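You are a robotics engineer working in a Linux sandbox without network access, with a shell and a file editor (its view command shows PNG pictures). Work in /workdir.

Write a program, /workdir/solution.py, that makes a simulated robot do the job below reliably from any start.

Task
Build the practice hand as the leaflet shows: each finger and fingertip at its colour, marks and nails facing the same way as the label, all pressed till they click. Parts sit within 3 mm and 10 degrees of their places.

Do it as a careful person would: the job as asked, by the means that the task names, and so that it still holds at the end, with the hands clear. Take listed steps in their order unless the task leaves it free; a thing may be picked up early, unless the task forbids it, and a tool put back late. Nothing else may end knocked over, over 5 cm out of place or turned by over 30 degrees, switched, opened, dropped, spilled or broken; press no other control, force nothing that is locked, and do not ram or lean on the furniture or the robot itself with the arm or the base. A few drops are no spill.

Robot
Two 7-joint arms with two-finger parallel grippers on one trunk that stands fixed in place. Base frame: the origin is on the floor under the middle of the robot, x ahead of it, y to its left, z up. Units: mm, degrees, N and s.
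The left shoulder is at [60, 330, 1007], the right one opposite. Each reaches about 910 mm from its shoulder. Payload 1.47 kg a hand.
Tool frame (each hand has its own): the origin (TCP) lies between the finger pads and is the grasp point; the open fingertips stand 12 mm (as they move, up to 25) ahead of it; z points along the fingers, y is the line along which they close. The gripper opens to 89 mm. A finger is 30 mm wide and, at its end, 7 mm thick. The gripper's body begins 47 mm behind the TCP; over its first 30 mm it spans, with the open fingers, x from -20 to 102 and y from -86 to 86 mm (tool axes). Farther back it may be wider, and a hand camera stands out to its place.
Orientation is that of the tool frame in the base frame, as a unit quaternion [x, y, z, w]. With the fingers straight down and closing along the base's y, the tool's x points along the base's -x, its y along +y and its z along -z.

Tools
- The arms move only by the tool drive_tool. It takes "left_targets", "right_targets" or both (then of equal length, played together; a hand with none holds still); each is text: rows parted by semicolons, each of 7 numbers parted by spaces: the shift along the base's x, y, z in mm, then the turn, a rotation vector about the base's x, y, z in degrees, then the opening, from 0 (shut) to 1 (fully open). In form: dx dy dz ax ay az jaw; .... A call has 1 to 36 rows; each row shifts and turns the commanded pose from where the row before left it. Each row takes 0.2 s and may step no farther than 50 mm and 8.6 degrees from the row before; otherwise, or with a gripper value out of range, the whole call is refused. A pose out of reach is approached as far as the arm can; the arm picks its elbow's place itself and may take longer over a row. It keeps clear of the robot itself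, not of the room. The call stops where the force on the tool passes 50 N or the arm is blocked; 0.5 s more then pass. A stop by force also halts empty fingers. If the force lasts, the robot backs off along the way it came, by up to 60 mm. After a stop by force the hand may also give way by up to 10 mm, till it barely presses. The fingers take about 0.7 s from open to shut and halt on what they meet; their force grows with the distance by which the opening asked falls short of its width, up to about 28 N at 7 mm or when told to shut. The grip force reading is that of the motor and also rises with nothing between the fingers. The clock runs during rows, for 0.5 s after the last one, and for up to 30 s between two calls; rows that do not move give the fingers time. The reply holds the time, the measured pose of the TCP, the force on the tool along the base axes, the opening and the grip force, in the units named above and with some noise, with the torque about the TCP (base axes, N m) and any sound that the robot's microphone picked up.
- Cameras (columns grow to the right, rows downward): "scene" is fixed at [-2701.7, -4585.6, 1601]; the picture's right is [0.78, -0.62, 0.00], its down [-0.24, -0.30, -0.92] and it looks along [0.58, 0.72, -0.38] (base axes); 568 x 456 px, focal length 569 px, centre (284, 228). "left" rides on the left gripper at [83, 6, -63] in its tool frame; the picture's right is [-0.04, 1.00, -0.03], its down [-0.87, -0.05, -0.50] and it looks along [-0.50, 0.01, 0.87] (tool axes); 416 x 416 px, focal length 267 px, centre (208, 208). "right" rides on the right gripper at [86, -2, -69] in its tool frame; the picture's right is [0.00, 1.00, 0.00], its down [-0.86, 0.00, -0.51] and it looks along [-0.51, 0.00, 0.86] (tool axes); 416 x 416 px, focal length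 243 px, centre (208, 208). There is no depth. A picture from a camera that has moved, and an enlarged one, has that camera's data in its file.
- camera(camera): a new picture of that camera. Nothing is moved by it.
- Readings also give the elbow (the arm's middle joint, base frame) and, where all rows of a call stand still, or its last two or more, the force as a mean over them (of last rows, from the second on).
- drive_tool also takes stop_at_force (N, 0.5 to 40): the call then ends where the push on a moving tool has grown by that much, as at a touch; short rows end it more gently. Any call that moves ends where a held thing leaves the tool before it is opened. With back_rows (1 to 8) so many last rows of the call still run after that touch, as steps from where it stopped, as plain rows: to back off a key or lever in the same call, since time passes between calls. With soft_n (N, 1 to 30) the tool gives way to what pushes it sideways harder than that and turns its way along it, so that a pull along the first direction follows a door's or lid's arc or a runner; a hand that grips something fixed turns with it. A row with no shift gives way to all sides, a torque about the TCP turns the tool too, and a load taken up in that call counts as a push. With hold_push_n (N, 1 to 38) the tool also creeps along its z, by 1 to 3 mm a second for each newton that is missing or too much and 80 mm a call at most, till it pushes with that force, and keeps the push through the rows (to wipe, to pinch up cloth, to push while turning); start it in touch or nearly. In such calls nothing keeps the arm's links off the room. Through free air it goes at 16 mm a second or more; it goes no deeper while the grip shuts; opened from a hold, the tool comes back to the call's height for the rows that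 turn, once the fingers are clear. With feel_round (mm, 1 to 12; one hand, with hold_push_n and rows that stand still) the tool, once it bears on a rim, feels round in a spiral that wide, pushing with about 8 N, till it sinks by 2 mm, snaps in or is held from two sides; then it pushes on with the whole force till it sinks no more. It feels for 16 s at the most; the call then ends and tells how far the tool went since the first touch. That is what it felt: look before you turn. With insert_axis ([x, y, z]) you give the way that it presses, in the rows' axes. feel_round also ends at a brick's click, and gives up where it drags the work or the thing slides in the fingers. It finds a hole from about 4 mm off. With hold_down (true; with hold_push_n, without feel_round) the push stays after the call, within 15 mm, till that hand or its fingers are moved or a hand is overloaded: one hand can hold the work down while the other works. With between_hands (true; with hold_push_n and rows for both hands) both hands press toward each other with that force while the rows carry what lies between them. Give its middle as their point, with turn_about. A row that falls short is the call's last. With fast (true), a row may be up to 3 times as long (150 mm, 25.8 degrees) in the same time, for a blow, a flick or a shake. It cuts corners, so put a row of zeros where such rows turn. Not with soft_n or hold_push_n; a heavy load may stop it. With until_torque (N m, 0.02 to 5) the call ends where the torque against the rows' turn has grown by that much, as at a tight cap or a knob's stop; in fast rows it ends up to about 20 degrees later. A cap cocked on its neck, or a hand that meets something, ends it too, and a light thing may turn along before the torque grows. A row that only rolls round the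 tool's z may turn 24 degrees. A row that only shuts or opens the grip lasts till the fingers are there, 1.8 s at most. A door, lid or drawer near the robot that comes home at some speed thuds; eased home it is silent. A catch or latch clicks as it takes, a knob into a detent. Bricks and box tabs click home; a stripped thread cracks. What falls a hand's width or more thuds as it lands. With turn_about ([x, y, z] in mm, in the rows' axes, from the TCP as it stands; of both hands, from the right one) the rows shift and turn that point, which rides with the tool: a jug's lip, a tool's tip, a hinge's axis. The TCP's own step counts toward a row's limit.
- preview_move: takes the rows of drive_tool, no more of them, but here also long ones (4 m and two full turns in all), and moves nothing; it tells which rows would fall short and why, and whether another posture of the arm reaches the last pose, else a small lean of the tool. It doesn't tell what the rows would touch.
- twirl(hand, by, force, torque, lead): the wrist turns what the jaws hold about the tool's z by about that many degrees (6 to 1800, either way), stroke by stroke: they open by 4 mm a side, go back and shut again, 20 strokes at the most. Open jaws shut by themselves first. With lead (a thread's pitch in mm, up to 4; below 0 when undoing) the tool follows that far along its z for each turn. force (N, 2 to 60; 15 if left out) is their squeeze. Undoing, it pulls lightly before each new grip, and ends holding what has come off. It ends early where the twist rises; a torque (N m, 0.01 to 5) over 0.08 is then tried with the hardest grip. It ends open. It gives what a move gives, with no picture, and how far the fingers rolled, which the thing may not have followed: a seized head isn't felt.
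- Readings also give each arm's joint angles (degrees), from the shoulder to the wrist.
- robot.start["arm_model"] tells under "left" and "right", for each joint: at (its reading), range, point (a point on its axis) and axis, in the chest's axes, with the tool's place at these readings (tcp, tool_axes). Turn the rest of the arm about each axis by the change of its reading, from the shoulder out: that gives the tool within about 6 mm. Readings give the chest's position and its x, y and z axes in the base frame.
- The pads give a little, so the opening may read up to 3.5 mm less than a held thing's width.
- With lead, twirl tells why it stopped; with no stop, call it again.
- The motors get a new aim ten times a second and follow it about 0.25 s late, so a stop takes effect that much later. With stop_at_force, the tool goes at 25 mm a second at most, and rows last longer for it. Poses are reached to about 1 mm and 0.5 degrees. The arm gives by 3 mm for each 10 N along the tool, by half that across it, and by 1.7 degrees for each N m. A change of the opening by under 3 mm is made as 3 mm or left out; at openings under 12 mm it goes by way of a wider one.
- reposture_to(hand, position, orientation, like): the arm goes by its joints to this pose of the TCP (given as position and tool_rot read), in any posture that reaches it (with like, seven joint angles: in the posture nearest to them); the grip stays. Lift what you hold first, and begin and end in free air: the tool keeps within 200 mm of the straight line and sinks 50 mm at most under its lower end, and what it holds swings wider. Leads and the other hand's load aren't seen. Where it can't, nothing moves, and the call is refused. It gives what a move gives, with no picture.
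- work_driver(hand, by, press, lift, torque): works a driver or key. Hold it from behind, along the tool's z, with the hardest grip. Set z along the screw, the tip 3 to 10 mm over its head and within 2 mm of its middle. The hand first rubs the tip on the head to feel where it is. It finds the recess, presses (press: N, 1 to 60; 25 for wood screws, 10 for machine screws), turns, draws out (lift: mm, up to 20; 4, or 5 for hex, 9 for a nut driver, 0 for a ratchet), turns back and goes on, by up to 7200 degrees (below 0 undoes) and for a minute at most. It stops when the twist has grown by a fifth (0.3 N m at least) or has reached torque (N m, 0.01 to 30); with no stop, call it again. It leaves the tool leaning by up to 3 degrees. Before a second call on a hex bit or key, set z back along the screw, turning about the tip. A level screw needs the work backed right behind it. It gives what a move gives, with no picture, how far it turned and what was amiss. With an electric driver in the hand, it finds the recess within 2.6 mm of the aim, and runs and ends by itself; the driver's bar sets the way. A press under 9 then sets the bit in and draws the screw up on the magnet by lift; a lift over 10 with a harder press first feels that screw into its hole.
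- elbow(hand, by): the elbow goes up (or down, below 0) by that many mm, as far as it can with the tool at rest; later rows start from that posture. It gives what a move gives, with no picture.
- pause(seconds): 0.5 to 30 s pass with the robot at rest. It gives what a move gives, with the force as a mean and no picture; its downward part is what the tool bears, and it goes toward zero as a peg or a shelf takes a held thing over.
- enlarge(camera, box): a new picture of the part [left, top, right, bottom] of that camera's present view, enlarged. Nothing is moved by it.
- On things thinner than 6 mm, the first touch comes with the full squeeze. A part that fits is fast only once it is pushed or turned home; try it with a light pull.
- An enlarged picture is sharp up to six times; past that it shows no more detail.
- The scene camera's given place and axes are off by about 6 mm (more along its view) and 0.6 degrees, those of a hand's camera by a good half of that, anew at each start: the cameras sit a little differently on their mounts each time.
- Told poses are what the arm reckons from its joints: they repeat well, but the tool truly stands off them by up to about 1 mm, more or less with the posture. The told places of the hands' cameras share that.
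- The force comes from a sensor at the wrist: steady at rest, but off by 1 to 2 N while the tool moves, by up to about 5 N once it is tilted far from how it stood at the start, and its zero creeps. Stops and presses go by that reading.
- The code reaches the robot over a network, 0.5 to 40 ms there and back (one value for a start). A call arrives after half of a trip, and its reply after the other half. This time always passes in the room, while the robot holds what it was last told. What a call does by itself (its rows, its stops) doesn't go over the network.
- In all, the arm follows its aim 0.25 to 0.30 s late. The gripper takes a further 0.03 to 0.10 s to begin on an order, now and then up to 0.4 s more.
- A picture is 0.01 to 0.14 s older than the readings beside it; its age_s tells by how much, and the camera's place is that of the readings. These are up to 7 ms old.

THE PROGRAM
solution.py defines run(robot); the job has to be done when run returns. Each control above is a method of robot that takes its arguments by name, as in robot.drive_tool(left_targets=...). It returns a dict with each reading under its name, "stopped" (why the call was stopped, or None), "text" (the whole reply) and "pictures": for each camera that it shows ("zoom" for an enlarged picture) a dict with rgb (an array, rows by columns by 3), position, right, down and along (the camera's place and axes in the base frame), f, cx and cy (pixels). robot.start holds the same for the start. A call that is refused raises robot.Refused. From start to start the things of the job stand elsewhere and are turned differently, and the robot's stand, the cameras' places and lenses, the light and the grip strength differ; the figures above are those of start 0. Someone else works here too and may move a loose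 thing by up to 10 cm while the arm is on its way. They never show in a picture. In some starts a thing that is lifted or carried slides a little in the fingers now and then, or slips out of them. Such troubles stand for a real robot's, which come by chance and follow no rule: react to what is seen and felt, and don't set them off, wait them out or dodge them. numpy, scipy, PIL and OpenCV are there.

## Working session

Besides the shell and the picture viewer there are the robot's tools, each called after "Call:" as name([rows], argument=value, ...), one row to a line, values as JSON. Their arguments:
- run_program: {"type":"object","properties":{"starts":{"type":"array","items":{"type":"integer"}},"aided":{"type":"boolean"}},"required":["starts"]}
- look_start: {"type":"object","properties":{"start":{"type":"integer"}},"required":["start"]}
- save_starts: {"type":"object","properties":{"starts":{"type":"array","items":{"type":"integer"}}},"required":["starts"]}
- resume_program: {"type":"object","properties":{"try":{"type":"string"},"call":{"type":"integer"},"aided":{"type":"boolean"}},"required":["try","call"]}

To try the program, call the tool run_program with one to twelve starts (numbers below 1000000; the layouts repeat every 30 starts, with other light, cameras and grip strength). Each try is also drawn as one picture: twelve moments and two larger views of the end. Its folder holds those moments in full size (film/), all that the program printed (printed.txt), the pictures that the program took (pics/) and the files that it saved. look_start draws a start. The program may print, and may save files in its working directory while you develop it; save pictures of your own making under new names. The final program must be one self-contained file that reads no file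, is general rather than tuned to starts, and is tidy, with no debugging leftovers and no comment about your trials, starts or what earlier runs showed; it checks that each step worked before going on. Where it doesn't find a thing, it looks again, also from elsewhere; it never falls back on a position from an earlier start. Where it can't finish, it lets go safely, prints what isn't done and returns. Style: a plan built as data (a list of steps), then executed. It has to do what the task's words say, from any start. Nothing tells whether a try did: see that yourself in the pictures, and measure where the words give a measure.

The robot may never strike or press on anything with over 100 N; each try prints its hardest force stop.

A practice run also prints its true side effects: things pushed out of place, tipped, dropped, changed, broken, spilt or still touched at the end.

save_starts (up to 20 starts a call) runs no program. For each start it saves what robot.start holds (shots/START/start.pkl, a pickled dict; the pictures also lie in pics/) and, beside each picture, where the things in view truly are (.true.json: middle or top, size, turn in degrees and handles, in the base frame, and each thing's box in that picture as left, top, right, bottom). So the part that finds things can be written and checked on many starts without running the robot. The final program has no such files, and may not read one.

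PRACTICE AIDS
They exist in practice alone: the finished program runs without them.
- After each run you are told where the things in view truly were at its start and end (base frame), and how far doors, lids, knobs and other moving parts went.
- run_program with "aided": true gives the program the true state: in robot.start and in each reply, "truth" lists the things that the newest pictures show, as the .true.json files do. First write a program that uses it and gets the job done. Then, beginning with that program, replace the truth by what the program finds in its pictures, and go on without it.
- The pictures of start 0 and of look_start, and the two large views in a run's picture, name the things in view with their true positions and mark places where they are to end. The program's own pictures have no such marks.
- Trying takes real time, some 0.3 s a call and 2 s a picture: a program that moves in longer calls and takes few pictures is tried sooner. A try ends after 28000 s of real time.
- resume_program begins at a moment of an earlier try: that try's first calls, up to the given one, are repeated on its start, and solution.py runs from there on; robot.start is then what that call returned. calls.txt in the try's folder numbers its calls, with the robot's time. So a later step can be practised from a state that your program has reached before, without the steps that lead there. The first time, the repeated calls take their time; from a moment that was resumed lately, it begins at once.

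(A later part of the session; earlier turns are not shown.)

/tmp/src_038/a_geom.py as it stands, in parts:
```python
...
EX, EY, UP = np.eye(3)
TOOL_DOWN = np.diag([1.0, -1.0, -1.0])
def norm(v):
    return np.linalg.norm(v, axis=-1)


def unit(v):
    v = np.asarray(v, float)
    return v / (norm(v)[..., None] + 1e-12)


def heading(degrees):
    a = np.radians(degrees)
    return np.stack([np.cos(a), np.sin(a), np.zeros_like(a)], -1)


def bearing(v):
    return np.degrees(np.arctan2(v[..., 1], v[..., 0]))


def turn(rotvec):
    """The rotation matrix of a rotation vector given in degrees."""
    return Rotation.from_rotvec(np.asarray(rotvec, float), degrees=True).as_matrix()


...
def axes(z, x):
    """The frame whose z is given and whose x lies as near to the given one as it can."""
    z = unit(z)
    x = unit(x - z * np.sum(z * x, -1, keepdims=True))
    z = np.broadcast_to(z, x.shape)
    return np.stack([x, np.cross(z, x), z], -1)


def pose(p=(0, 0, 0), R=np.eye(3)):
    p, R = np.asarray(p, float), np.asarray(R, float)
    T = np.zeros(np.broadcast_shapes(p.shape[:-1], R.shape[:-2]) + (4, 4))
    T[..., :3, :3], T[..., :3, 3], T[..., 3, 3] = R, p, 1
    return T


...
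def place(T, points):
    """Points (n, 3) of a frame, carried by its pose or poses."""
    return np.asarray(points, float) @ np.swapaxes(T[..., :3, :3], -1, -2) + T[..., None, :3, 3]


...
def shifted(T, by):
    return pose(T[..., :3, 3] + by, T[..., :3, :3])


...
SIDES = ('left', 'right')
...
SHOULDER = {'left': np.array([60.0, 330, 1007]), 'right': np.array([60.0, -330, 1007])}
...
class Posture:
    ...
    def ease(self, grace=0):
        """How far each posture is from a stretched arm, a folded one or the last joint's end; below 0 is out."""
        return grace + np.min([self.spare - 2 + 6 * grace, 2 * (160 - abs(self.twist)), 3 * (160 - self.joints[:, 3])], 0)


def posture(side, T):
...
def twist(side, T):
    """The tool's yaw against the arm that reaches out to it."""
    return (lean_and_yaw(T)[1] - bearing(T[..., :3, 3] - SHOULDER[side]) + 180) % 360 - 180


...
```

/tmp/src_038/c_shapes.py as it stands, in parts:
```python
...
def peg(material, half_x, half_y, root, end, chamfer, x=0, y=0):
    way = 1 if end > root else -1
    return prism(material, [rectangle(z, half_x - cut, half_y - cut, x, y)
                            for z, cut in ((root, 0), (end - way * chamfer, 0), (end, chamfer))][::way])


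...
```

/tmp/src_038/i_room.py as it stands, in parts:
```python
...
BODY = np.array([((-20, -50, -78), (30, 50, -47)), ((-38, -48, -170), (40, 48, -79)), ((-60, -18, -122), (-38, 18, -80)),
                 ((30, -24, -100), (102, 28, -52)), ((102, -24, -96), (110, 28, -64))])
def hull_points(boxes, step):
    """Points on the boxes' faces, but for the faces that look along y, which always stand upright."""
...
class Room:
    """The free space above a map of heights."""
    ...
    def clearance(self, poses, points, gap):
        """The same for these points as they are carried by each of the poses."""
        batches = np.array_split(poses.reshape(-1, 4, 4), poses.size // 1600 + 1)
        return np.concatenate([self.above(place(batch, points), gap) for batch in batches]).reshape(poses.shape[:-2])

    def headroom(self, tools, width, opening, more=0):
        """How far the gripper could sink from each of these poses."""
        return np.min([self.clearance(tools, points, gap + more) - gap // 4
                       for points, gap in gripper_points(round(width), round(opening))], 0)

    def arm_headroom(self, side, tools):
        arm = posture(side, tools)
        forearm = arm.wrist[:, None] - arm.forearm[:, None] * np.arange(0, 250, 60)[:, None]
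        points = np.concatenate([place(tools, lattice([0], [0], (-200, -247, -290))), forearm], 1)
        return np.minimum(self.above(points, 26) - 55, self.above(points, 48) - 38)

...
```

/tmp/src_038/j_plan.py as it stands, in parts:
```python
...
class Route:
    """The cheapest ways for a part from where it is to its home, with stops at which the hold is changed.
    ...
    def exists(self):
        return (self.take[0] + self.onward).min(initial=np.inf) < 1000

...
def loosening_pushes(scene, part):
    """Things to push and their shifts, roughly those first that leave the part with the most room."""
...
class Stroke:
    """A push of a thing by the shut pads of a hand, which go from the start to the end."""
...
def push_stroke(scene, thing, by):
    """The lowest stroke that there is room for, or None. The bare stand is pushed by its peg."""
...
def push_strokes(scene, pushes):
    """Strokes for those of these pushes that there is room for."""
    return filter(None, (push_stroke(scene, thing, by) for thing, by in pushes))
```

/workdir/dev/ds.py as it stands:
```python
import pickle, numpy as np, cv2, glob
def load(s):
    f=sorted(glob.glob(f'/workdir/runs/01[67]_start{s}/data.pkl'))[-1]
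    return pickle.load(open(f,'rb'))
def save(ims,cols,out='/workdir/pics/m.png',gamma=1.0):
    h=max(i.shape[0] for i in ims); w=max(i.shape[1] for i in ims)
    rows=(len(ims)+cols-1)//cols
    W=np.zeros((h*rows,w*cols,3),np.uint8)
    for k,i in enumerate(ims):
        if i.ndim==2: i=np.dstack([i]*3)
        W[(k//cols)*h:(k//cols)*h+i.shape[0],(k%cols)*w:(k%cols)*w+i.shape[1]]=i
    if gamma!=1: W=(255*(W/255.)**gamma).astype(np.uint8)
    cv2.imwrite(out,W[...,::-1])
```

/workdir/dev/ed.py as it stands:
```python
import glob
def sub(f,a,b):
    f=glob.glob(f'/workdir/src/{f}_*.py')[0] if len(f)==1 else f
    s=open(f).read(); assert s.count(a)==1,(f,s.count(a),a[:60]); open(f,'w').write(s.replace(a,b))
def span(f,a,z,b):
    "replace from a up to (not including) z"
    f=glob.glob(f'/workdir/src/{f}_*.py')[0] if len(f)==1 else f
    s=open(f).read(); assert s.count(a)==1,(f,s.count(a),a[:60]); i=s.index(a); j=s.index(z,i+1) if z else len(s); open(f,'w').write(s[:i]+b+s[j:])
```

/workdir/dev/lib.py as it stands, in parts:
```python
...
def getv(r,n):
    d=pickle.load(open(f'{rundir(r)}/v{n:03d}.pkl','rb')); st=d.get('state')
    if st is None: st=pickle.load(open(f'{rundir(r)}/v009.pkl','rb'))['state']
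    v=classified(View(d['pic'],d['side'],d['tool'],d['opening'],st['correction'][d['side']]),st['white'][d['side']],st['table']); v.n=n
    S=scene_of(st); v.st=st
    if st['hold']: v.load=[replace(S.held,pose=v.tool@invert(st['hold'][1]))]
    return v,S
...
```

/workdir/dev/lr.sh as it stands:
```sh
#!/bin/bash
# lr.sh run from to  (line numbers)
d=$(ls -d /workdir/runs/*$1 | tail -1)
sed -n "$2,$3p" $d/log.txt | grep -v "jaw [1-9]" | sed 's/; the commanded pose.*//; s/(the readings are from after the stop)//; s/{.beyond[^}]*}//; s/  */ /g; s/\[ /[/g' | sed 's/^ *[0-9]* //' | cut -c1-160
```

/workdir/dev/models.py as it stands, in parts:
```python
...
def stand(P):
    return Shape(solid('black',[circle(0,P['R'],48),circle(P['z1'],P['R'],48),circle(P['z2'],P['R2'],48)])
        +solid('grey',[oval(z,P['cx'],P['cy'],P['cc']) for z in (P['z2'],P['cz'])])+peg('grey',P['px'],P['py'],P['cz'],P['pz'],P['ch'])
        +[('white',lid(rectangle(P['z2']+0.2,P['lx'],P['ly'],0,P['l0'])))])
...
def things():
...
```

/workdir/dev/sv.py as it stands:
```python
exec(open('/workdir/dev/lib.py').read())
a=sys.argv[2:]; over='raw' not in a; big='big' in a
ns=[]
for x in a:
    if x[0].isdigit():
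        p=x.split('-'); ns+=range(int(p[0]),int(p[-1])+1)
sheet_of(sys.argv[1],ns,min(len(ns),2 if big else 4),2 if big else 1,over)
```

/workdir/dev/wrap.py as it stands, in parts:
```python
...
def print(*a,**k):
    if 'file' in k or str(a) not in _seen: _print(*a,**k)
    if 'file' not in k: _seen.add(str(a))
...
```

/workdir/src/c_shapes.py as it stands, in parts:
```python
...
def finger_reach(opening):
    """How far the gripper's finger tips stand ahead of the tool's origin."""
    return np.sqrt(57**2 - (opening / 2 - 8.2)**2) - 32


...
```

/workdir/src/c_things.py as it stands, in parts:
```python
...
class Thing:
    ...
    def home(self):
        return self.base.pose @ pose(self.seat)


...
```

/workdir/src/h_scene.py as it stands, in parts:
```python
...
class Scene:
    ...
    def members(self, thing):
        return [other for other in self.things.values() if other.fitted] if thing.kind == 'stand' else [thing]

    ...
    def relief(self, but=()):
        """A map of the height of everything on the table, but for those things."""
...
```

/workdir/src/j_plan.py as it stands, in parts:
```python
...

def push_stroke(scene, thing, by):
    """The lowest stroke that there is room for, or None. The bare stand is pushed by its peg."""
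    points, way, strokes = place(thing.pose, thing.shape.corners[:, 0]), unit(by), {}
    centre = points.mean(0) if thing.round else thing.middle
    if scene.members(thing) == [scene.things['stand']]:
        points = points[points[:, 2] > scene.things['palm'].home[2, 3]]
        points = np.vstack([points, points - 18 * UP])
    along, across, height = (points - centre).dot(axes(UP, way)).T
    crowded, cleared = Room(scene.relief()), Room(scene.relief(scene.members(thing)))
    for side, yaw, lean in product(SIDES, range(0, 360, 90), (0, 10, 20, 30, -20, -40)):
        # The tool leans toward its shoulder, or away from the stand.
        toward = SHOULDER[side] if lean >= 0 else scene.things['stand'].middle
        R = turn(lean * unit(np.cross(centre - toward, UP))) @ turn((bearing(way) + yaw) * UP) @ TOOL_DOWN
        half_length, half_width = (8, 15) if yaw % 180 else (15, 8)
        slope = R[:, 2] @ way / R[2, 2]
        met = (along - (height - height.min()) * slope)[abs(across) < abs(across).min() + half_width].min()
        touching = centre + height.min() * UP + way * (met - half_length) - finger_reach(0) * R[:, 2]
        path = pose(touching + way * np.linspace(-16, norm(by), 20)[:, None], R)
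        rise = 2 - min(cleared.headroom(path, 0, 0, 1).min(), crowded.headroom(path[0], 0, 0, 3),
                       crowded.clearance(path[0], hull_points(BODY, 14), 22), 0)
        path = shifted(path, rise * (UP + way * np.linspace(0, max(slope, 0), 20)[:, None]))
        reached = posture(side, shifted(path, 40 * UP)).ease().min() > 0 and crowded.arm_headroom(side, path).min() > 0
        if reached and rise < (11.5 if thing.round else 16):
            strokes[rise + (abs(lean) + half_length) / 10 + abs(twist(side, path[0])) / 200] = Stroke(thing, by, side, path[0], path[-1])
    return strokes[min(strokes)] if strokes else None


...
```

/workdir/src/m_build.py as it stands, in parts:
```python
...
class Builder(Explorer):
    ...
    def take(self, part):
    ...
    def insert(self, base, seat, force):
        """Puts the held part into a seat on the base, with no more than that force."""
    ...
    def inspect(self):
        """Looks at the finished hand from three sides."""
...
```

```bash
cd /workdir; dev/lr.sh 038_start77 263 272; dev/lr.sh 038_start77 332 356 | grep -v "see.*d\["; echo; dev/lr.sh 038_start77 441 469; dev/lr.sh 038_start77 486 492
```

```text
c361 PART pink finger
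c370 see v92 rack 0.67 d[0.5 0.2 0.4] r[-0.1 -0.1 0.1] err[0 1 -1]
c370 see v92 purple finger 0.68 d[0.3 0.1 0.4] r[-0.1 -0.3 -2.4] err[0 0 0]
c370 see v92 pink finger 0.71 d[-0.1 -0. 0.1] r[-0.5 0.7 3.3] err[1 0 0]
c370 see v92 pink tip 0.74 d[0.6 0.1 -0.1] r[-3. -0.1 -21.2] err[119 77 3]
c370 HUNT pink finger [732.6 -153.5 765.7]
c376 see v95 pink finger 0.71 d[0.3 0.1 -0. ] r[0.1 -0.1 -2. ] err[1 0 0]
c376 SETBACK there was no room to take it
c385 see v99 rack 0.68 d[-0.1 -0.1 -0.2] r[-0. -0.1 0. ] err[0 1 -1]
c505 HUNT pink finger [732.8 -153.3 766.2]
c512 jaw 0 -> 0.0 F [-0.1 0.6 -0.4]
c514 feel None off [-0.6 0.1 -0.3] F [-0.7 0.3 0. ]
c518 HUNT pink finger [729.2 -132.9 766. ]
c525 PUSHED pink finger [-3.5 19.7 0. ] [-3.5 12.2 0.1]
c525 SETBACK there was no room to take it
c534 HUNT pink finger [729.1 -141.3 765.8]
c540 SETBACK there was no room to take it
c541 grip right w17 lean 20 twist -119 padend [-1.1 -0.7 47.6] total 21.4
c545 grip right w17 lean 20 twist -119 padend [-1. -0.9 47.6] total 21.4
c548 feel -0.0 off [-0.1 -0.6 -0. ] F [-0.7 1.1 1. ]
c550 jaw 0 -> 16.0 F [0. 0.6 0. ]
c551 inhand v170 0.56 d[-0. 0.2 -0.2] r[-0.3 -1.3 -3.4] err[1 0 0]
c553 next spot [620. -327.9 760.6] z[0 100 0] yaw180 lean 21 twist -94 cam low

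c661 SETBACK the teal tip is no longer in the grip
c662 SETBACK the teal tip is no longer in the grip
c662 HUNT teal tip [682.2 66.8 903.2]
c669 see v193 teal tip -0.42 REJECTED d[0.3 0.2 -0.5] r[0.6 2.2 0.5] err[78 20 0]
c669 see v193 teal tip 0.74 d[3.7 -73.5 15.6] r[125.1 106.7 -13.1] err[0 1 -1]
c677 see v197 stand 0.72 d[0.2 0.2 0.6] r[0.1 -0. 0.2] 
c677 see v197 teal tip 0.75 d[0.4 0.3 -0.2] r[-0.7 -0.5 1.9] err[0 1 0]
c677 HUNT teal tip [636.4 25.8 759.6]
c683 see v200 teal tip 0.80 d[0. 0.3 0. ] r[2. -0.5 -4. ] err[0 1 -1]
c684 REPOSTURE [48 7 -28 89 1 76 80] got [47 7 -27 89 1 75 80] [569.3, 129.7, 1109.6] 
c685 REPOSTURE [21 15 0 73 0 92 81] got [20 15 1 72 0 92 81] [569.0, 138.9, 1119.4] 
c687 jaw 0 -> 0.0 F [-0.4 0.8 -0.1]
c690 feel None off [0.5 -0.1 -0.3] F [-1. 0.8 0.2]
c691 STOP 22 stopped in row 15 (right hand): the force on the tool changed by as much as was asked
c693 HUNT stand [599.1 105.5 774.6]
c695 REPOSTURE [-39 -14 71 108 44 45 120] got [-40 -14 72 108 44 45 120] [494.6, 75.0, 1140.0] 
c696 REPOSTURE [-2 5 36 97 22 58 130] got [-1 5 35 97 22 57 130] [517.8, 43.1, 1119.9] 
c697 REPOSTURE [36 24 0 86 0 70 140] got [36 24 0 86 0 70 140] [543.0, 14.7, 959.9] 
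c704 see v203 stand 0.73 d[-13.1 3.6 0.2] r[0. -0. 0.8] 
c704 PUSHED stand [22. 38.1 0. ] [1.3 0.6 0.2]
c706 REPOSTURE [-19 -3 0 88 0 95 -19] got [-18 -3 -1 88 0 95 -18] [486.6, -474.4, 1160.1] 
c709 feel None off [0.2 -0. -0.4] F [-0.6 0.8 0.4]
c710 STOP 22 stopped in row 15 (right hand): the force on the tool changed by as much as was asked
c712 HUNT stand [599.3 103.2 774.8]
c714 REPOSTURE [34 18 1 105 2 43 146] got [32 18 3 105 0 43 147] [552.0, 24.6, 932.6] 
c715 REPOSTURE [35 24 0 86 0 70 140] got [35 24 0 85 0 70 140] [543.2, 14.3, 961.0] 
c722 see v206 stand 0.75 d[-6.4 2.3 -0.1] r[0. 0. 0.1] 
c722 PUSHED stand [22. 38.1 0. ] [2.9 3.8 -0.1]
c757 SETBACK there was no room to take it
c758 grip right w17 lean 54 twist 37 padend [2.6 7.5 6.5] total 13.7
c763 see v213 teal tip 0.77 d[0.4 0.2 -0.4] r[0.1 -0.5 1.1] err[1 1 -1]
c763 grip right w17 lean 54 twist 36 padend [2.7 7.5 6.5] total 13.7
c766 feel -1.1 off [0.2 -0.2 -1.1] F [-1.5 0.8 0.8]
```

```bash
cd /workdir; export OMP_NUM_THREADS=1; python3 dev/sv.py 038_start77 93 94 95 169 198 199 200 203; awk '$1>=688 && $1<=693 || $1>=709 && $1<=711' runs/038_start77/trace.txt
```

```text
688 drive right [536.2, 4.3, 818.6] [-89 -39 124 120  86  25  93] [-0.8, 0.8, -0.1] 0.0
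689 drive right [536.0, 5.7, 817.5] [-89 -39 124 120  86  25  93] [-0.9, 0.7, 0.1] 0.0
690 drive right [535.9, 4.8, 782.1] [-92 -44 128 118  95  25  87] [-1.0, 0.8, 0.2] 0.0
691 drive right [551.1, 31.3, 786.3] [-94 -46 129 113  90  26  93] [-3.4, 0.8, 3.1] 0.0
692 drive right [542.8, 15.3, 786.2] [-93 -44 129 116  92  25  90] [-0.9, 0.6, -0.1] 0.0
693 drive right [542.5, 15.3, 815.8] [-90 -41 125 118  86  26  94] [-0.7, 0.5, 0.4] 0.0
709 drive right [536.9, 5.5, 782.0] [ 30  28   5 128   0  -6 154] [-0.6, 0.8, 0.4] 0.0
710 drive right [551.3, 29.0, 785.2] [ 34  31   2 122   1  -2 154] [-0.8, 0.6, 0.1] 0.0
711 drive right [542.2, 14.2, 785.4] [ 32  29   4 126   2  -4 153] [-0.7, 0.6, 0.0] 0.0
```

View /workdir/pics/m.png

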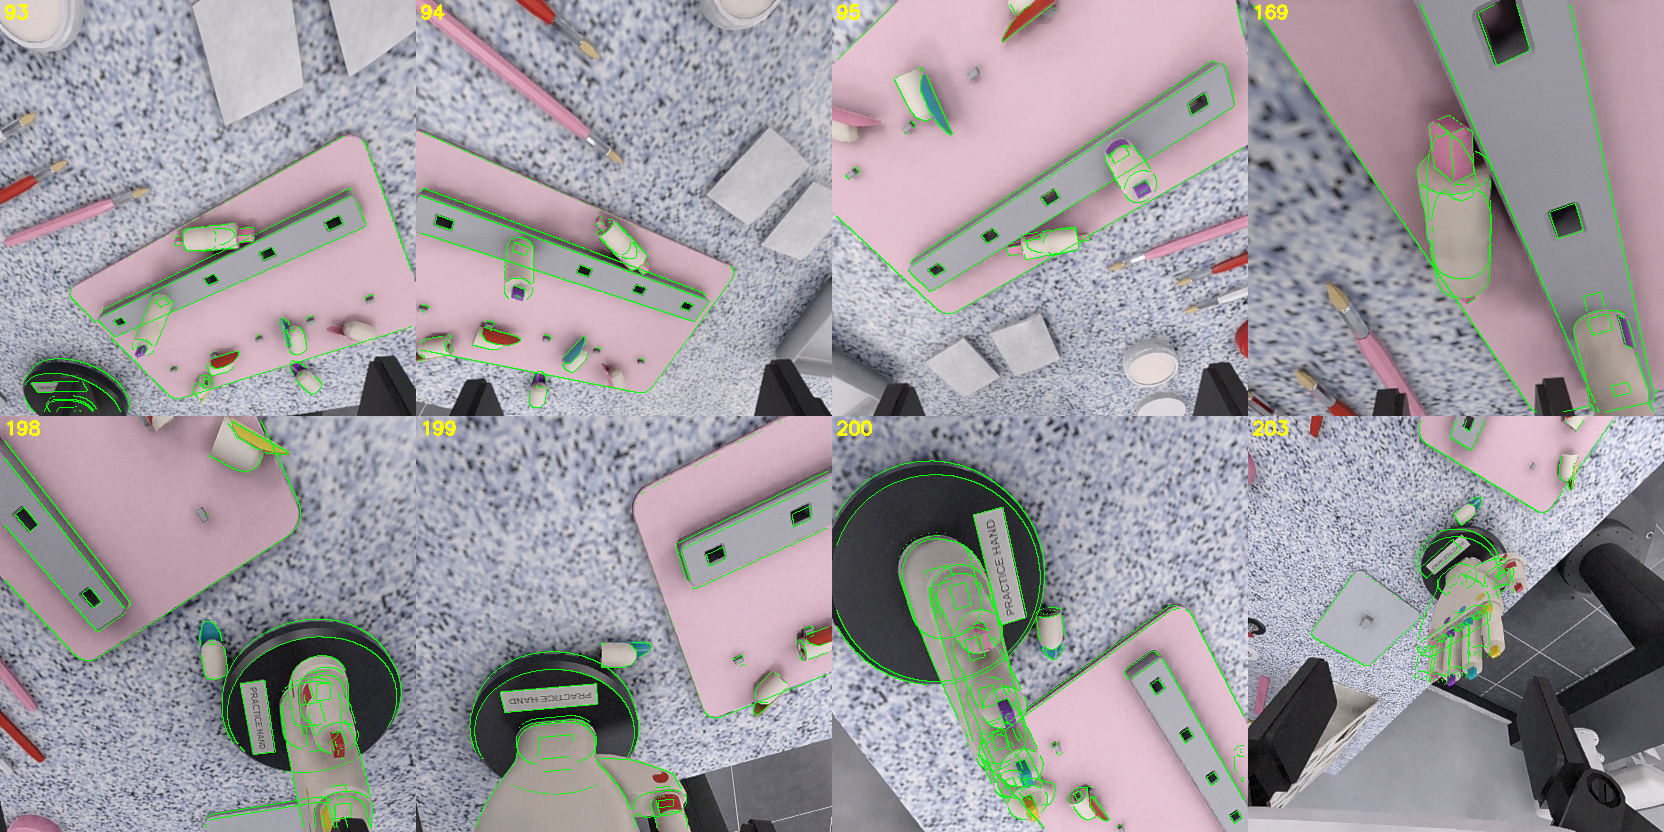

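```bash
cd /workdir; export OMP_NUM_THREADS=1; cat dev/t_noway.py | head -30; cat > dev/t_nw.py <<'E'
exec(open('/workdir/dev/lib.py').read())
r,n,name=sys.argv[1],int(sys.argv[2]),sys.argv[3]
v,S=getv(r,n); part=S.things[name]
t=time.time(); R=Route(S,part); print('exists',R.exists(),'takeable',np.isfinite(R.take[0]).sum(),'min',(R.take[0]+R.onward).min(),'%.1fs'%(time.time()-t))
P=loosening_pushes(S,part); print(len(P),sorted({round(float(bearing(b))) for _,b in P}))
t=time.time(); K=list(islice(push_strokes(S,P),8)); print([(k.thing.name,k.by.round(),k.start[:3,2]) for k in K],'%.1fs'%(time.time()-t))
E
python3 dev/t_nw.py 038_start77 96 "pink finger";  python3 dev/t_nw.py 038_start77 200 "teal tip"
```

```text
exec(open('/workdir/dev/lib.py').read())
K=kit(); ims=[]
for f in sorted(glob.glob('/tmp/noway_*.pkl')):
    h,T,name,z,_=pickle.load(open(f,'rb')); th=K[name]; th.pose=T
    im=cv2.applyColorMap((np.sqrt(h.clip(0,280)/280)*255).astype(np.uint8),cv2.COLORMAP_TURBO)[...,::-1].copy()
    m=heights_of(place(T,th.shape.corners),z)>z+.1; im[m]=im[m]//2+127; r,c=cells(th.middle); w=130 if name=='palm' else 65
    a,b=cells(T[:3,3]); im[a-1:a+2,b-1:b+2]=(255,0,0)
    im=cv2.resize(im[r-w:r+w,c-w:c+w][::-1,::-1],(260,260),interpolation=cv2.INTER_NEAREST); cv2.putText(im,f[11:-4]+' %d'%reach_to(th.middle),(3,14),0,.5,(255,255,255)); ims.append(im)
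save(ims,5)
exists False takeable 0 min inf 1.4s
267 [-100, -90, -80, -70, -60, -50, -40, -30, -20, -10, 0, 10, 20, 30, 40, 50, 60, 70, 80, 90, 100, 110, 120]
[] 40.4s
exists False takeable 0 min inf 1.5s
90 [-140, -130, -120, -110, -100, -90, -80, -70, -60, -50, -40, -30, -20, -10, 0, 10, 20, 30, 40, 50]
[] 14.1s
```

```bash
cd /workdir; export OMP_NUM_THREADS=1; sed -n 100,211p src/a_geom.py; cat > /tmp/t.py <<'E'
exec(open('/workdir/dev/lib.py').read())
import inspect
src=inspect.getsource(push_stroke).replace("        if reached and","        if side=='right' and lean in(0,20): print('  ',yaw,lean,np.round([cleared.headroom(p0,0,0,1).min(),crowded.headroom(p0[0],0,0,3),crowded.clearance(p0[0],hull_points(BODY,14),22),posture(side, shifted(path, 40 * UP)).ease().min(),crowded.arm_headroom(side, path).min()]))\n        if reached and").replace("        rise = 2","        p0=path\n        rise = 2")
exec(src)
v,S=getv('038_start77',96); part=S.things['pink finger']; print(part.pose[:3,2],S.things['rack'].pose[:3,0])
for b in (100,-80,10): print(b); push_stroke(S,part,20*heading(b))
E
python3 /tmp/t.py
```

```text
def lattice(*ranges):
    return np.stack(np.meshgrid(*ranges, indexing='ij'), -1).reshape(-1, len(ranges)).astype(float)


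# ---------------------------------------------------------------- the arms

SIDES = ('left', 'right')
OTHER = {'left': 'right', 'right': 'left'}
SHOULDER = {'left': np.array([60.0, 330, 1007]), 'right': np.array([60.0, -330, 1007])}
MIRROR = {'left': np.array([-1, 1, -1, 1, -1, 1, -1]), 'right': np.ones(7)}
UPPER_ARM, UPPER_BEND = np.hypot(52.5, 293), np.arctan2(52.5, 293)
FOREARM, FORE_BEND = np.hypot(77.5, 342.5), np.arctan2(77.5, 342.5)
STRAIGHT_ELBOW = np.degrees(UPPER_BEND + FORE_BEND)
TOOL_LENGTH, WRIST_OFFSET = 247, 76
JOINT_AXES, JOINT_ZEROS = (UP, EY, UP, EY, -UP, EY, -UP), (0, 0, 0, 180, 0, 0, 0)
LINKS = (0, 0, 0), (0, 0, 0), (52.5, 0, 293), (77.5, 0, 0), (0, 0, -342.5), (WRIST_OFFSET, 0, 0), (0, 0, -TOOL_LENGTH)
FULL_OPENING = 89


def tool_poses(side, joints):
    T = pose(SHOULDER[side])
    for axis, link, angles in zip(JOINT_AXES, LINKS, (joints * MIRROR[side] - JOINT_ZEROS).T):
        T = T @ pose(R=turn(angles[:, None] * axis)) @ pose(link)
    return T @ pose(R=TOOL_DOWN)


def wrist_tipping(joints):
    """Whether the wrist is nearly straight or bent back, so that it may flip as the tool turns."""
    return (joints[..., 5] < 20) | (abs(joints[..., 4]) > 100)


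@dataclass
class Posture:
    """Elbow-up postures for a stack of tool poses."""
    joints: np.ndarray
    spare: np.ndarray
    twist: np.ndarray
    wrist: np.ndarray
    forearm: np.ndarray

    def ease(self, grace=0):
        """How far each posture is from a stretched arm, a folded one or the last joint's end; below 0 is out."""
        return grace + np.min([self.spare - 2 + 6 * grace, 2 * (160 - abs(self.twist)), 3 * (160 - self.joints[:, 3])], 0)


def posture(side, T):
    T = T.reshape(-1, 4, 4)
    x, z = T[:, :3, 0], T[:, :3, 2]
    flange = T[:, :3, 3] - TOOL_LENGTH * z - SHOULDER[side]
    fore = unit(flange * [1, 1, 0]) - 0.3 * UP
    for _ in range(6):
        outward = unit(fore - z * np.sum(fore * z, 1)[:, None])
        wrist = flange - WRIST_OFFSET * outward
        span = np.clip(norm(wrist), 120, UPPER_ARM + FOREARM - 0.01)
        lean = np.arctan2(norm(wrist[:, :2]), wrist[:, 2])
        upper = lean - UPPER_BEND - np.arccos((UPPER_ARM**2 + span**2 - FOREARM**2) / (2 * UPPER_ARM * span))
        lower = lean + FORE_BEND + np.arccos((FOREARM**2 + span**2 - UPPER_ARM**2) / (2 * FOREARM * span))
        radial = unit(wrist * [1, 1, 0])
        fore = radial * np.sin(lower)[:, None] + UP * np.cos(lower)[:, None]

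    def angle(a, b, about):
        return np.arctan2(np.sum(np.cross(a, b) * about, 1), np.sum(a * b, 1))

    joints = np.stack([np.arctan2(wrist[:, 1], wrist[:, 0]), upper, 0 * upper, lower - upper,
                       angle(np.cross(UP, radial), np.cross(outward, z), fore),
                       np.arccos(np.clip(np.sum(fore * z, 1), -1, 1)), angle(outward, x, z)], 1)
    return Posture(np.degrees(joints) * MIRROR[side], UPPER_ARM + FOREARM - norm(wrist), twist(side, T),
                   wrist + SHOULDER[side], fore)


def lean_and_yaw(T):
    """A tool's turn as a yaw about the vertical, followed by a lean from pointing straight down."""
    axis = np.cross(-UP, T[..., :3, 2])
    lean = unit(axis) * np.degrees(np.arctan2(norm(axis), -T[..., 2, 2]))[..., None]
    return lean, bearing((turn(-lean) @ T[..., :3, :3])[..., 0])


def twist(side, T):
    """The tool's yaw against the arm that reaches out to it."""
    return (lean_and_yaw(T)[1] - bearing(T[..., :3, 3] - SHOULDER[side]) + 180) % 360 - 180


def glide(side, A, B, step):
    """Tool poses along the straight line from A to B, rolling the way that the last joint allows."""
    ends = np.array([A, B])
    lean, yaw = lean_and_yaw(ends)[0], twist(side, ends) + bearing(ends[:, :3, 3] - SHOULDER[side])
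    ends = np.column_stack([ends[:, :3, 3], lean, yaw])
    change = ends[1] - ends[0]
    count = np.ceil(max(1, norm(change[:3]) / step, (norm(change[3:6]) + abs(change[6])) / 8.2))
    way = ends[0] + np.arange(1, count + 1)[:, None] / count * change
    return within_reach(side, pose(way[:, :3], turn(way[:, 3:6]) @ turn(way[:, 6:] * UP) @ TOOL_DOWN))


def reach_to(points):
    """How far out from the nearer shoulder these points lie."""
    return np.min([norm((points - shoulder)[..., :2]) for shoulder in SHOULDER.values()], 0)


def within_reach(side, T):
    """These tool poses, where the arm falls short of them leaned back toward the shoulder, and drawn in a little."""
    for _ in range(20):
        lack = np.maximum(2 - posture(side, T).spare, 0).reshape(*T.shape[:-2], 1)
        if lack.max() < 0.05:
            break
        inward = lack * unit(SHOULDER[side] - point(T, -TOOL_LENGTH * UP))
        lean = np.degrees(0.9 * np.cross(inward, T[..., :3, 2]) / TOOL_LENGTH)
        T = pose(T[..., :3, 3] + inward * [0.1, 0.1, 0], turn(lean) @ T[..., :3, :3])
    return T


[ 0.25  0.97 -0.  ] [ 0.14 -0.99 -0.  ]
100
   0 0 [ -9.  -3.   9.  26. 162.]
   0 20 [-10.  -8.   8. 117. 154.]
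   90 0 [-13. -13.  52. -39. 165.]
   90 20 [-18. -18.  22. -39. 160.]
   180 0 [ -9.  -3.  45.  26. 162.]
   180 20 [-10.  -8.  41. 117. 154.]
   270 0 [-13. -13.  50.  25. 165.]
   270 20 [-18. -18.  46. 116. 160.]
-80
   0 0 [-38. -38.  -5.  14. 141.]
   0 20 [-45. -54. -18. 105. 152.]
   90 0 [-19. -38.  -5.  14. 141.]
   90 20 [-51. -55. -16. 105. 153.]
   180 0 [-38. -38.  -5.  14. 141.]
   180 20 [-45. -54. -18. 105. 152.]
   270 0 [-19. -38.  -5. -28. 141.]
   270 20 [-51. -55. -15. -28. 153.]
10
   0 0 [-19. -13.  -5.  26. 171.]
   0 20 [-19. -15.   7. 116. 161.]
   90 0 [-19. -13.  -0.  26. 171.]
   90 20 [-19. -16.   2. 115. 161.]
   180 0 [-19. -13.  -5. -31. 171.]
   180 20 [-19. -15.   3. -31. 161.]
   270 0 [-19. -13.  28.  26. 171.]
   270 20 [-19. -16.  33. 115. 161.]
```

```bash
cd /workdir; export OMP_NUM_THREADS=1; python3 - <<'E'
import sys; sys.path.insert(0,'dev')
from ed import *
span('j',"def push_stroke(",None,'''def push_stroke(scene, thing, by, crowded, cleared):
    """The lowest stroke that fits the room with and without the thing in it, or None. The bare stand is pushed by its peg."""
    points, way, strokes = place(thing.pose, thing.shape.corners[:, 0]), unit(by), {}
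    centre, highest, offsets = (points.mean(0), 11.5, (0, -0.6, 0.6)) if thing.round else (thing.middle, 16, [0])
    if scene.members(thing) == [scene.things['stand']]:
        points = points[points[:, 2] > scene.things['palm'].home[2, 3]]
        points = np.vstack([points, points - 18 * UP])
    along, across, height = (points - centre).dot(axes(UP, way)).T
    for side, yaw, lean, offset in product(SIDES, range(0, 360, 90), (0, 10, 20, 30, -20, -30, -40), offsets):
        # The tool leans toward its shoulder, or away from the stand.
        toward = SHOULDER[side] if lean >= 0 else scene.things['stand'].middle
        R = turn(lean * unit(np.cross(centre - toward, UP))) @ turn((bearing(way) + yaw) * UP) @ TOOL_DOWN
        half_length, half_width = (8, 15) if yaw % 180 else (15, 8)
        slope, beside = R[:, 2] @ way / R[2, 2], abs(across - offset * half_width)
        met = (along - (height - height.min()) * slope)[beside < beside.min() + half_width].min()
        touching = centre + axes(UP, way) @ (met - half_length, offset * half_width, height.min()) - finger_reach(0) * R[:, 2]
        path = pose(touching + way * np.linspace(-16, norm(by), 20)[:, None], R)
        if crowded.headroom(path[0], 0, 0, 3) < 2 - highest:
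            continue
        rise = 2 - min(cleared.headroom(path, 0, 0, 1).min(), crowded.headroom(path[0], 0, 0, 3),
                       crowded.clearance(path[0], hull_points(BODY, 14), 22), 0)
        path = shifted(path, rise * (UP + way * np.linspace(0, max(slope, 0), 20)[:, None]))
        # Pads whose leading edge passes over a flat thing's rim press it down, and then it sticks.
        rise += thing.flat * 2 * half_length * max(R[:, 2] @ way, 0)
        if rise < highest and posture(side, shifted(path, 40 * UP)).ease().min() > 0 and crowded.arm_headroom(side, path).min() > 0:
            cost = rise + (abs(lean) + half_length) / 10 + 3 * abs(offset) + abs(twist(side, path[0])) / 200
            strokes[cost] = Stroke(thing, by, side, path[0], path[-1])
    return strokes[min(strokes)] if strokes else None


def push_strokes(scene, pushes):
    """Strokes for those of these pushes that there is room for."""
    room = cache(lambda *but: Room(scene.relief(but)))
    return filter(None, (push_stroke(scene, thing, by, room(), room(*scene.members(thing))) for thing, by in pushes))
''')
E
cat >> dev/t_nw.py <<'E'
if len(sys.argv)>4:
    for by in ((22,38,0),(0,40,0),(-20,35,0)):
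        k=next(push_strokes(S,[(S.things['stand'],np.array(by,float))]),None); print(by,k and (k.side,k.start[:3,3],k.start[:3,2],k.start[:3,1],S.table))
E
python3 dev/t_nw.py 038_start77 96 "pink finger" &  python3 dev/t_nw.py 038_start77 200 "teal tip" s; wait
```

```text
exists False takeable 0 min inf 1.5s
90 [-140, -130, -120, -110, -100, -90, -80, -70, -60, -50, -40, -30, -20, -10, 0, 10, 20, 30, 40, 50]
[('teal tip', array([34., 12.,  0.]), array([-0.29,  0.4 , -0.87])), ('teal tip', array([30., 11.,  0.]), array([-0.29,  0.4 , -0.87])), ('teal tip', array([26., 10.,  0.]), array([-0.29,  0.4 , -0.87])), ('teal tip', array([23.,  8.,  0.]), array([-0.29,  0.4 , -0.87])), ('teal tip', array([19.,  7.,  0.]), array([-0.29,  0.4 , -0.87])), ('teal tip', array([15.,  5.,  0.]), array([-0.29,  0.4 , -0.87]))] 4.5s
(22, 38, 0) None
(0, 40, 0) None
(-20, 35, 0) None
exists False takeable 0 min inf 1.4s
267 [-100, -90, -80, -70, -60, -50, -40, -30, -20, -10, 0, 10, 20, 30, 40, 50, 60, 70, 80, 90, 100, 110, 120]
[] 12.3s
```

```bash
cd /workdir; dev/lr.sh 038_start70 158 200 | grep -v REPOS; echo; dev/lr.sh 038_start70 548 650 | grep -v "REPOS\|refine"
```

```text
c226 inhand v57 0.55 d[0.1 -1. 0. ] r[-0.7 0.3 -2.8] err[1 1 -1]
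c228 next spot [580. 5.4 776.8] z[0 -100 0] yaw-0 lean 3 twist -121 cam low
c230 inhand v58 0.64 d[0.3 0.1 -2.2] r[0.3 -0.2 3.5] err[0 -1 0]
c231 feel -0.1 off [0.5 -0. -0.1] F [-0.6 0. 1. ]
c233 grip right w17 lean 60 twist 60 padend [6.3 1.7 9. ] total 20.4
c236 see v59 red finger 0.76 d[0.5 -0.7 -2.3] r[-0. -0.6 -0.5] err[0 1 0]
c236 grip right w17 lean 61 twist 59 padend [6.3 1.7 9. ] total 20.5
c239 feel -1.6 off [0.2 0. -1.6] F [-0.3 -0.5 0.8]
c241 jaw 0 -> 17.2 F [0. 0. -0.1]
c242 inhand v60 0.52 d[-0. 0. 0.1] r[-0.3 0.1 -0. ] err[0 1 0]
c244 next rack [693.1 -171.4 786. ] z[0 0 100] yaw-89 lean 30 twist -85 cam low
c248 see v61 rack -0.07 REJECTED d[33.2 10.8 -0.6] r[0. -0. -4.8] err[-20 11 -2]
c248 HUNT rack [653.1 -172.4 776.6]
c254 see v64 rack -0.16 REJECTED d[5. 7.4 -0.4] r[-0. 0. 1.7] err[-24 39 -2]
c254 see v64 rack 0.71 d[44. 30.5 -0.3] r[0.1 0. -0. ] err[0 0 -2]
c254 SETBACK the rack has moved
c255 next rack [723.4 -164.7 785.8] z[0 0 100] yaw-89 lean 30 twist -85 cam low
c257 see v65 rack 0.41 d[0.3 -0.4 0.4] r[0. -0. -0.] err[-1 0 -1]
c259 inhand v66 0.11 d[21.3 5.9 10.4] r[13.1 -60. 4.4] err[1 -7 20]
c259 refine rack d[-0.1 0.1 0.3] r[0.1 0.1 0. ]
c260 STOP 6 stopped in row 4 (right hand): the force on the tool changed by as much as was asked
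c261 feel 24.6 off [0.3 0.3 24.6] F [-0.2 0.6 1.7]
c262 push 6 moved [0. 0.5 -0.1] 0.4deg F [-0.8 -0.2 5.1] op 17.2
c263 push 6 moved [3.3 4.4 -3. ] 0.4deg F [-1.1 1.8 6.7] op 17.2
c264 push 6 moved [-0.8 -0.6 -0.3] 0.2deg F [-0.7 0.7 5.2] op 17.2
c265 see v67 rack 0.30 d[0.3 0.1 -0.1] r[-0. -0. 0.1] err[-1 0 -1]
c266 SETBACK it would not go in
c267 next rack [723.1 -165.1 786.5] z[0 0 100] yaw-89 lean 30 twist -85 cam low
c269 see v68 rack 0.46 d[-0.2 0. -0.2] r[0. -0. -0.3] err[-1 0 -1]
c271 inhand v69 0.12 d[21.3 5.6 9.9] r[15.1 -61.1 0.2] err[1 -7 18]
c271 refine rack d[-0.1 -0. 0. ] r[-0. 0.2 0. ]
c273 feel 15.7 off [-0.2 -0.3 15.7] F [-0.2 0.8 0.7]
c274 push 6 moved [-0.1 -2.7 -9.6] 0.8deg F [0.2 -0.4 1.9] op 17.2
c275 push 3 moved [0.2 -0.1 -1.1] 0.5deg F [-0.2 -0.2 2.9] op 17.2
c282 see v71 red finger 0.21 REJECTED d[4.2 3. 2. ] r[8.1 -13.3 -7.8] err[0 -2 7]
c282 grip left w17 lean 32 twist -23 padend [-5. -2.9 17.8] total 9.0

c764 grip left w17 lean 0 twist -129 padend [-7.7 2.1 6. ] total 1.5
c767 see v182 red tip 0.64 d[0.9 3.6 -0.1] r[0.6 0.3 -0.7] err[0 0 -1]
c767 grip left w17 lean 1 twist -130 padend [-7.7 2.1 1.5] total 1.1
c770 feel -0.2 off [0.5 -0.2 -0.2] F [-1.3 0.4 0.6]
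c772 jaw 0 -> 16.4 F [-1.1 -0.1 -0.4]
c773 inhand v183 0.55 d[-0.3 -0.1 0.2] r[0.8 2.2 0.4] err[0 0 -1]
c775 next home [660.9 152.9 894.4] z[0 0 100] yaw-79 lean 2 twist 101 cam low
c778 see v184 stand 0.53 d[1.1 -0.2 -0. ] r[-0. 0. -0.1] 
c780 inhand v185 0.43 d[-2.5 0.3 -2.3] r[1. 7. -0.9] err[-1 -4 -4]
c782 feel 6.6 off [0. -0.6 6.6] F [-1.1 0.4 -0.2]
c783 push 10 moved [0.2 0.3 -0.2] 1.0deg F [-1.9 0.8 10.3] op 16.4
c784 push 16 moved [-0.1 0.2 -0.3] 0.7deg F [-1.2 -0.2 15.8] op 16.4
c785 push 25 moved [-0.1 0.2 -0.1] 0.4deg F [-2.9 0.5 25.3] op 16.4
c786 push 32 moved [-1.4 2. -11.9] 1.2deg F [-1.7 0.7 30.9] op 16.4
c787 push 3 moved [-1.6 0.4 0.3] 1.8deg F [-1.5 0.8 4.2] op 16.4
c789 SETBACK it did not click
c792 grip left w17 lean 0 twist 116 padend [-8. 0. 1.5] total 4.3
c795 see v186 red tip 0.05 REJECTED d[5.9 -0.5 3.3] r[-26.3 -13.9 149.2] err[0 -15 1]
c795 HUNT red tip [660.7 152.2 911.8]
c802 see v189 red tip 0.36 REJECTED d[-2.6 0.6 -0.5] r[12.2 -5.1 -56.7] err[-1 -9 -2]
c802 see v189 red tip 0.15 REJECTED d[-107.8 74.8 -110.4] r[31.2 -10.4 -116.1] err[54 112 -114]
c802 see v189 red tip 0.35 d[-2.7 0.5 -0.4] r[12.1 -4.5 -56.3] err[-1 -9 -2]
c802 grip left w17 lean 12 twist 89 padend [-6.9 -4. 6. ] total 4.8
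c805 see v190 red tip 0.12 REJECTED d[-4. -7.5 0.9] r[-20.2 7.5 30.8] err[1 -6 -2]
c805 HUNT red tip [657.9 157.6 911. ]
c812 see v193 red tip 0.44 d[0.9 0.1 0.3] r[1.7 -20.8 54.3] err[0 -5 -3]
c812 grip left w17 lean 27 twist 111 padend [-8. 0. 6.] total 3.8
c815 see v194 red tip 0.32 d[8.5 -1.7 2.2] r[-4.9 -24.9 -7.5] err[0 -5 -2]
c815 grip left w17 lean 52 twist 101 padend [-8. 0. 6.] total 5.6
c817 see v195 red tip 0.46 d[2.9 0.4 -4.5] r[4.3 1.9 8.8] err[-1 -11 -2]
c817 grip left w17 lean 23 twist 125 padend [6.3 1.7 5. ] total 13.4
c819 see v196 red tip 0.18 d[9.6 0.5 2.2] r[4.9 -26.2 -44.5] err[1 -12 -1]
c819 grip left w17 lean 40 twist 112 padend [3.6 4.2 6.5] total 14.4
c822 feel None off [-0.1 -0.1 -0.3] F [-1. 0.2 -0.5]
c824 jaw 0 -> 0.0 F [-1.2 -0.7 3.7]
c825 SETBACK the grip missed it
c826 grip left w17 lean 40 twist 112 padend [3.6 4.2 6.5] total 15.0
c830 see v197 red tip 0.20 REJECTED d[-1.9 10.2 1.9] r[28.3 3.5 12.9] err[3 -15 2]
c830 HUNT red tip [660.4 155. 912.5]
c837 see v200 red tip -0.09 REJECTED d[3.1 -1.5 -0.5] r[6. -7.7 -61. ] err[0 -15 -1]
c837 see v200 red tip 0.13 REJECTED d[-194.5 -5. 40.5] r[3.9 78.3 67.3] err[122 47 -123]
c837 see v200 red tip -0.08 REJECTED d[2.3 -0.2 -0.6] r[8.1 -4.1 -57.4] err[0 -15 -1]
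c845 see v204 stand 0.72 d[-2.8 1.9 0.5] r[0.1 0. 1.8] 
c845 see v204 red tip 0.01 REJECTED d[1.2 -6. 0.8] r[-7.7 2.9 33.7] err[-2 -13 0]
c845 see v204 red tip 0.01 REJECTED d[-163.1 6.6 -88.4] r[-27.3 33.5 34.3] err[116 -76 -127]
c845 see v204 red tip -0.03 REJECTED d[0.5 -5.3 -0.1] r[-3.8 9.4 54.3] err[-3 -14 1]
c851 see v207 red tip -0.10 REJECTED d[4.1 0. 2.9] r[-1.3 -15.9 19.4] err[1 -12 0]
c851 see v207 red tip -0.03 REJECTED d[-184.5 -31.1 72.1] r[-62.9 25.4 -45.7] err[97 82 -125]
c851 see v207 red tip -0.08 REJECTED d[4.3 -0.1 4.3] r[4.3 -16.6 -32.4] err[2 -10 1]
c857 see v210 red tip 0.27 REJECTED d[-1.5 -0.1 -4.9] r[10.3 8.5 173.5] err[3 -19 1]
c857 see v210 red tip -1.00 REJECTED None 
c857 see v210 red tip 0.27 d[-1.5 -0.1 -4.9] r[10.3 8.5 173.5] err[3 -19 1]
c857 grip left w17 lean 27 twist 98 padend [3.6 2.1 16.4] total 16.7
c860 see v211 red tip 0.07 REJECTED d[-1.5 -2.5 1.7] r[-5.6 -7.3 -165.8] err[2 -18 2]
c860 HUNT red tip [661.6 149.5 913.1]
c868 see v214 red tip -0.10 REJECTED d[-1.3 1.3 1.1] r[-2.9 1.2 161.5] err[0 -18 1]
c868 see v214 red tip -0.01 REJECTED d[193. 32.5 22.5] r[60.2 -10.1 -87.6] err[115 52 -124]
c868 see v214 red tip -0.10 REJECTED d[-1.3 1.4 1.1] r[-2.8 0.9 161.4] err[0 -18 1]
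c876 see v218 stand 0.72 d[0.2 -0. -0.1] r[0. 0.1 0.1] 
c876 see v218 red tip -0.06 REJECTED d[-2.7 5.8 1.3] r[9.6 -19.1 163.2] err[0 -19 1]
c876 see v218 red tip 0.02 REJECTED d[151. -15.7 -103.4] r[-31.1 -10.6 -120.9] err[124 -75 -132]
c876 see v218 red tip -0.06 REJECTED d[-2.7 5.8 1.3] r[9.6 -19.1 163.2] err[0 -19 1]
c882 see v221 red tip -0.10 REJECTED d[-0.6 4.8 1.6] r[3.3 -17.1 164.3] err[1 -18 0]
c882 see v221 red tip 0.18 REJECTED d[154.5 -14.6 -107.4] r[-10.9 -16.4 -106.9] err[122 -78 -132]
c882 see v221 red tip -0.10 REJECTED d[-0.6 5. 1.5] r[3. -17.3 164.1] err[1 -18 0]
c888 see v224 red tip 0.06 REJECTED d[-3.9 -5.1 -1.3] r[-0.7 20.1 85.7] err[3 -22 1]
c888 see v224 red tip 0.13 REJECTED d[52.5 91.8 -76.4] r[-2. -84.5 73.2] err[-22 -69 -113]
c888 see v224 red tip 0.06 REJECTED d[-4. -5.1 -1.2] r[-0.7 20.2 84.9] err[3 -22 1]
c894 see v227 red tip 0.30 REJECTED d[-0.4 -0.5 2.1] r[3.3 -8.9 -169.2] err[0 -17 1]
c894 see v227 red tip -1.00 REJECTED None 
c894 see v227 red tip 0.30 d[-0.5 -0.4 2.2] r[-4.7 8.8 179. ] err[0 -17 2]
c894 grip left w17 lean 40 twist 120 padend [3.4 5.6 9. ] total 19.6
c897 see v228 red tip 0.28 d[3.1 10.5 1.2] r[28.9 -25.5 14.4] err[4 -19 0]
c897 grip left w17 lean 63 twist 117 padend [3.4 2.4 7.6] total 16.3
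c899 see v229 red tip 0.35 d[-4.5 -1.1 8.6] r[-5.7 28.5 35.1] err[3 -12 2]
c899 grip left w17 lean 51 twist 109 padend [6.1 -2.1 5. ] total 12.4
c902 feel None off [0. -0.3 -4.7] F [-1.1 0. -1.2]
c904 jaw 0 -> 0.0 F [-1.4 -0.6 1.8]
c905 SETBACK the grip missed it
c909 grip left w17 lean 50 twist -65 padend [6.4 -1.1 5. ] total 12.5
```

```bash
cd /workdir; export OMP_NUM_THREADS=1; python3 dev/sv.py 038_start70 60 66 69 71 183 185 186 188 189 195 197 230 raw;  dev/lr.sh 038_start70 650 662 | grep -v "REPOS\|refine"
```

```text
c913 see v230 red tip 0.46 d[-8.2 -1. 11.3] r[-4.9 20.6 -29.7] err[1 -7 4]
c913 grip left w17 lean 58 twist 120 padend [-6.9 -4. 6. ] total 6.8
c915 see v231 red tip 0.22 REJECTED d[-11. -5.6 4. ] r[-3.9 32.7 25.4] err[-1 -5 2]
c915 HUNT red tip [658.2 166.8 913.9]
c922 see v234 red tip 0.27 REJECTED d[-7.9 -1.6 0.2] r[-5. 18. 14.6] err[3 -6 2]
c922 see v234 red tip 0.05 REJECTED d[-174. 55. -56.9] r[-10.6 45. 49.5] err[130 35 -125]
c922 see v234 red tip 0.28 d[-8. -1.7 0.2] r[-5. 18.4 15.3] err[3 -6 2]
c922 grip left w17 lean 39 twist 91 padend [-7.7 2.1 6. ] total 5.1
c925 see v235 red tip 0.07 REJECTED d[-0.3 -1.1 -1.3] r[-1.4 0. 4.5] err[2 -7 0]
c925 HUNT red tip [659.8 167.7 911.7]
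```

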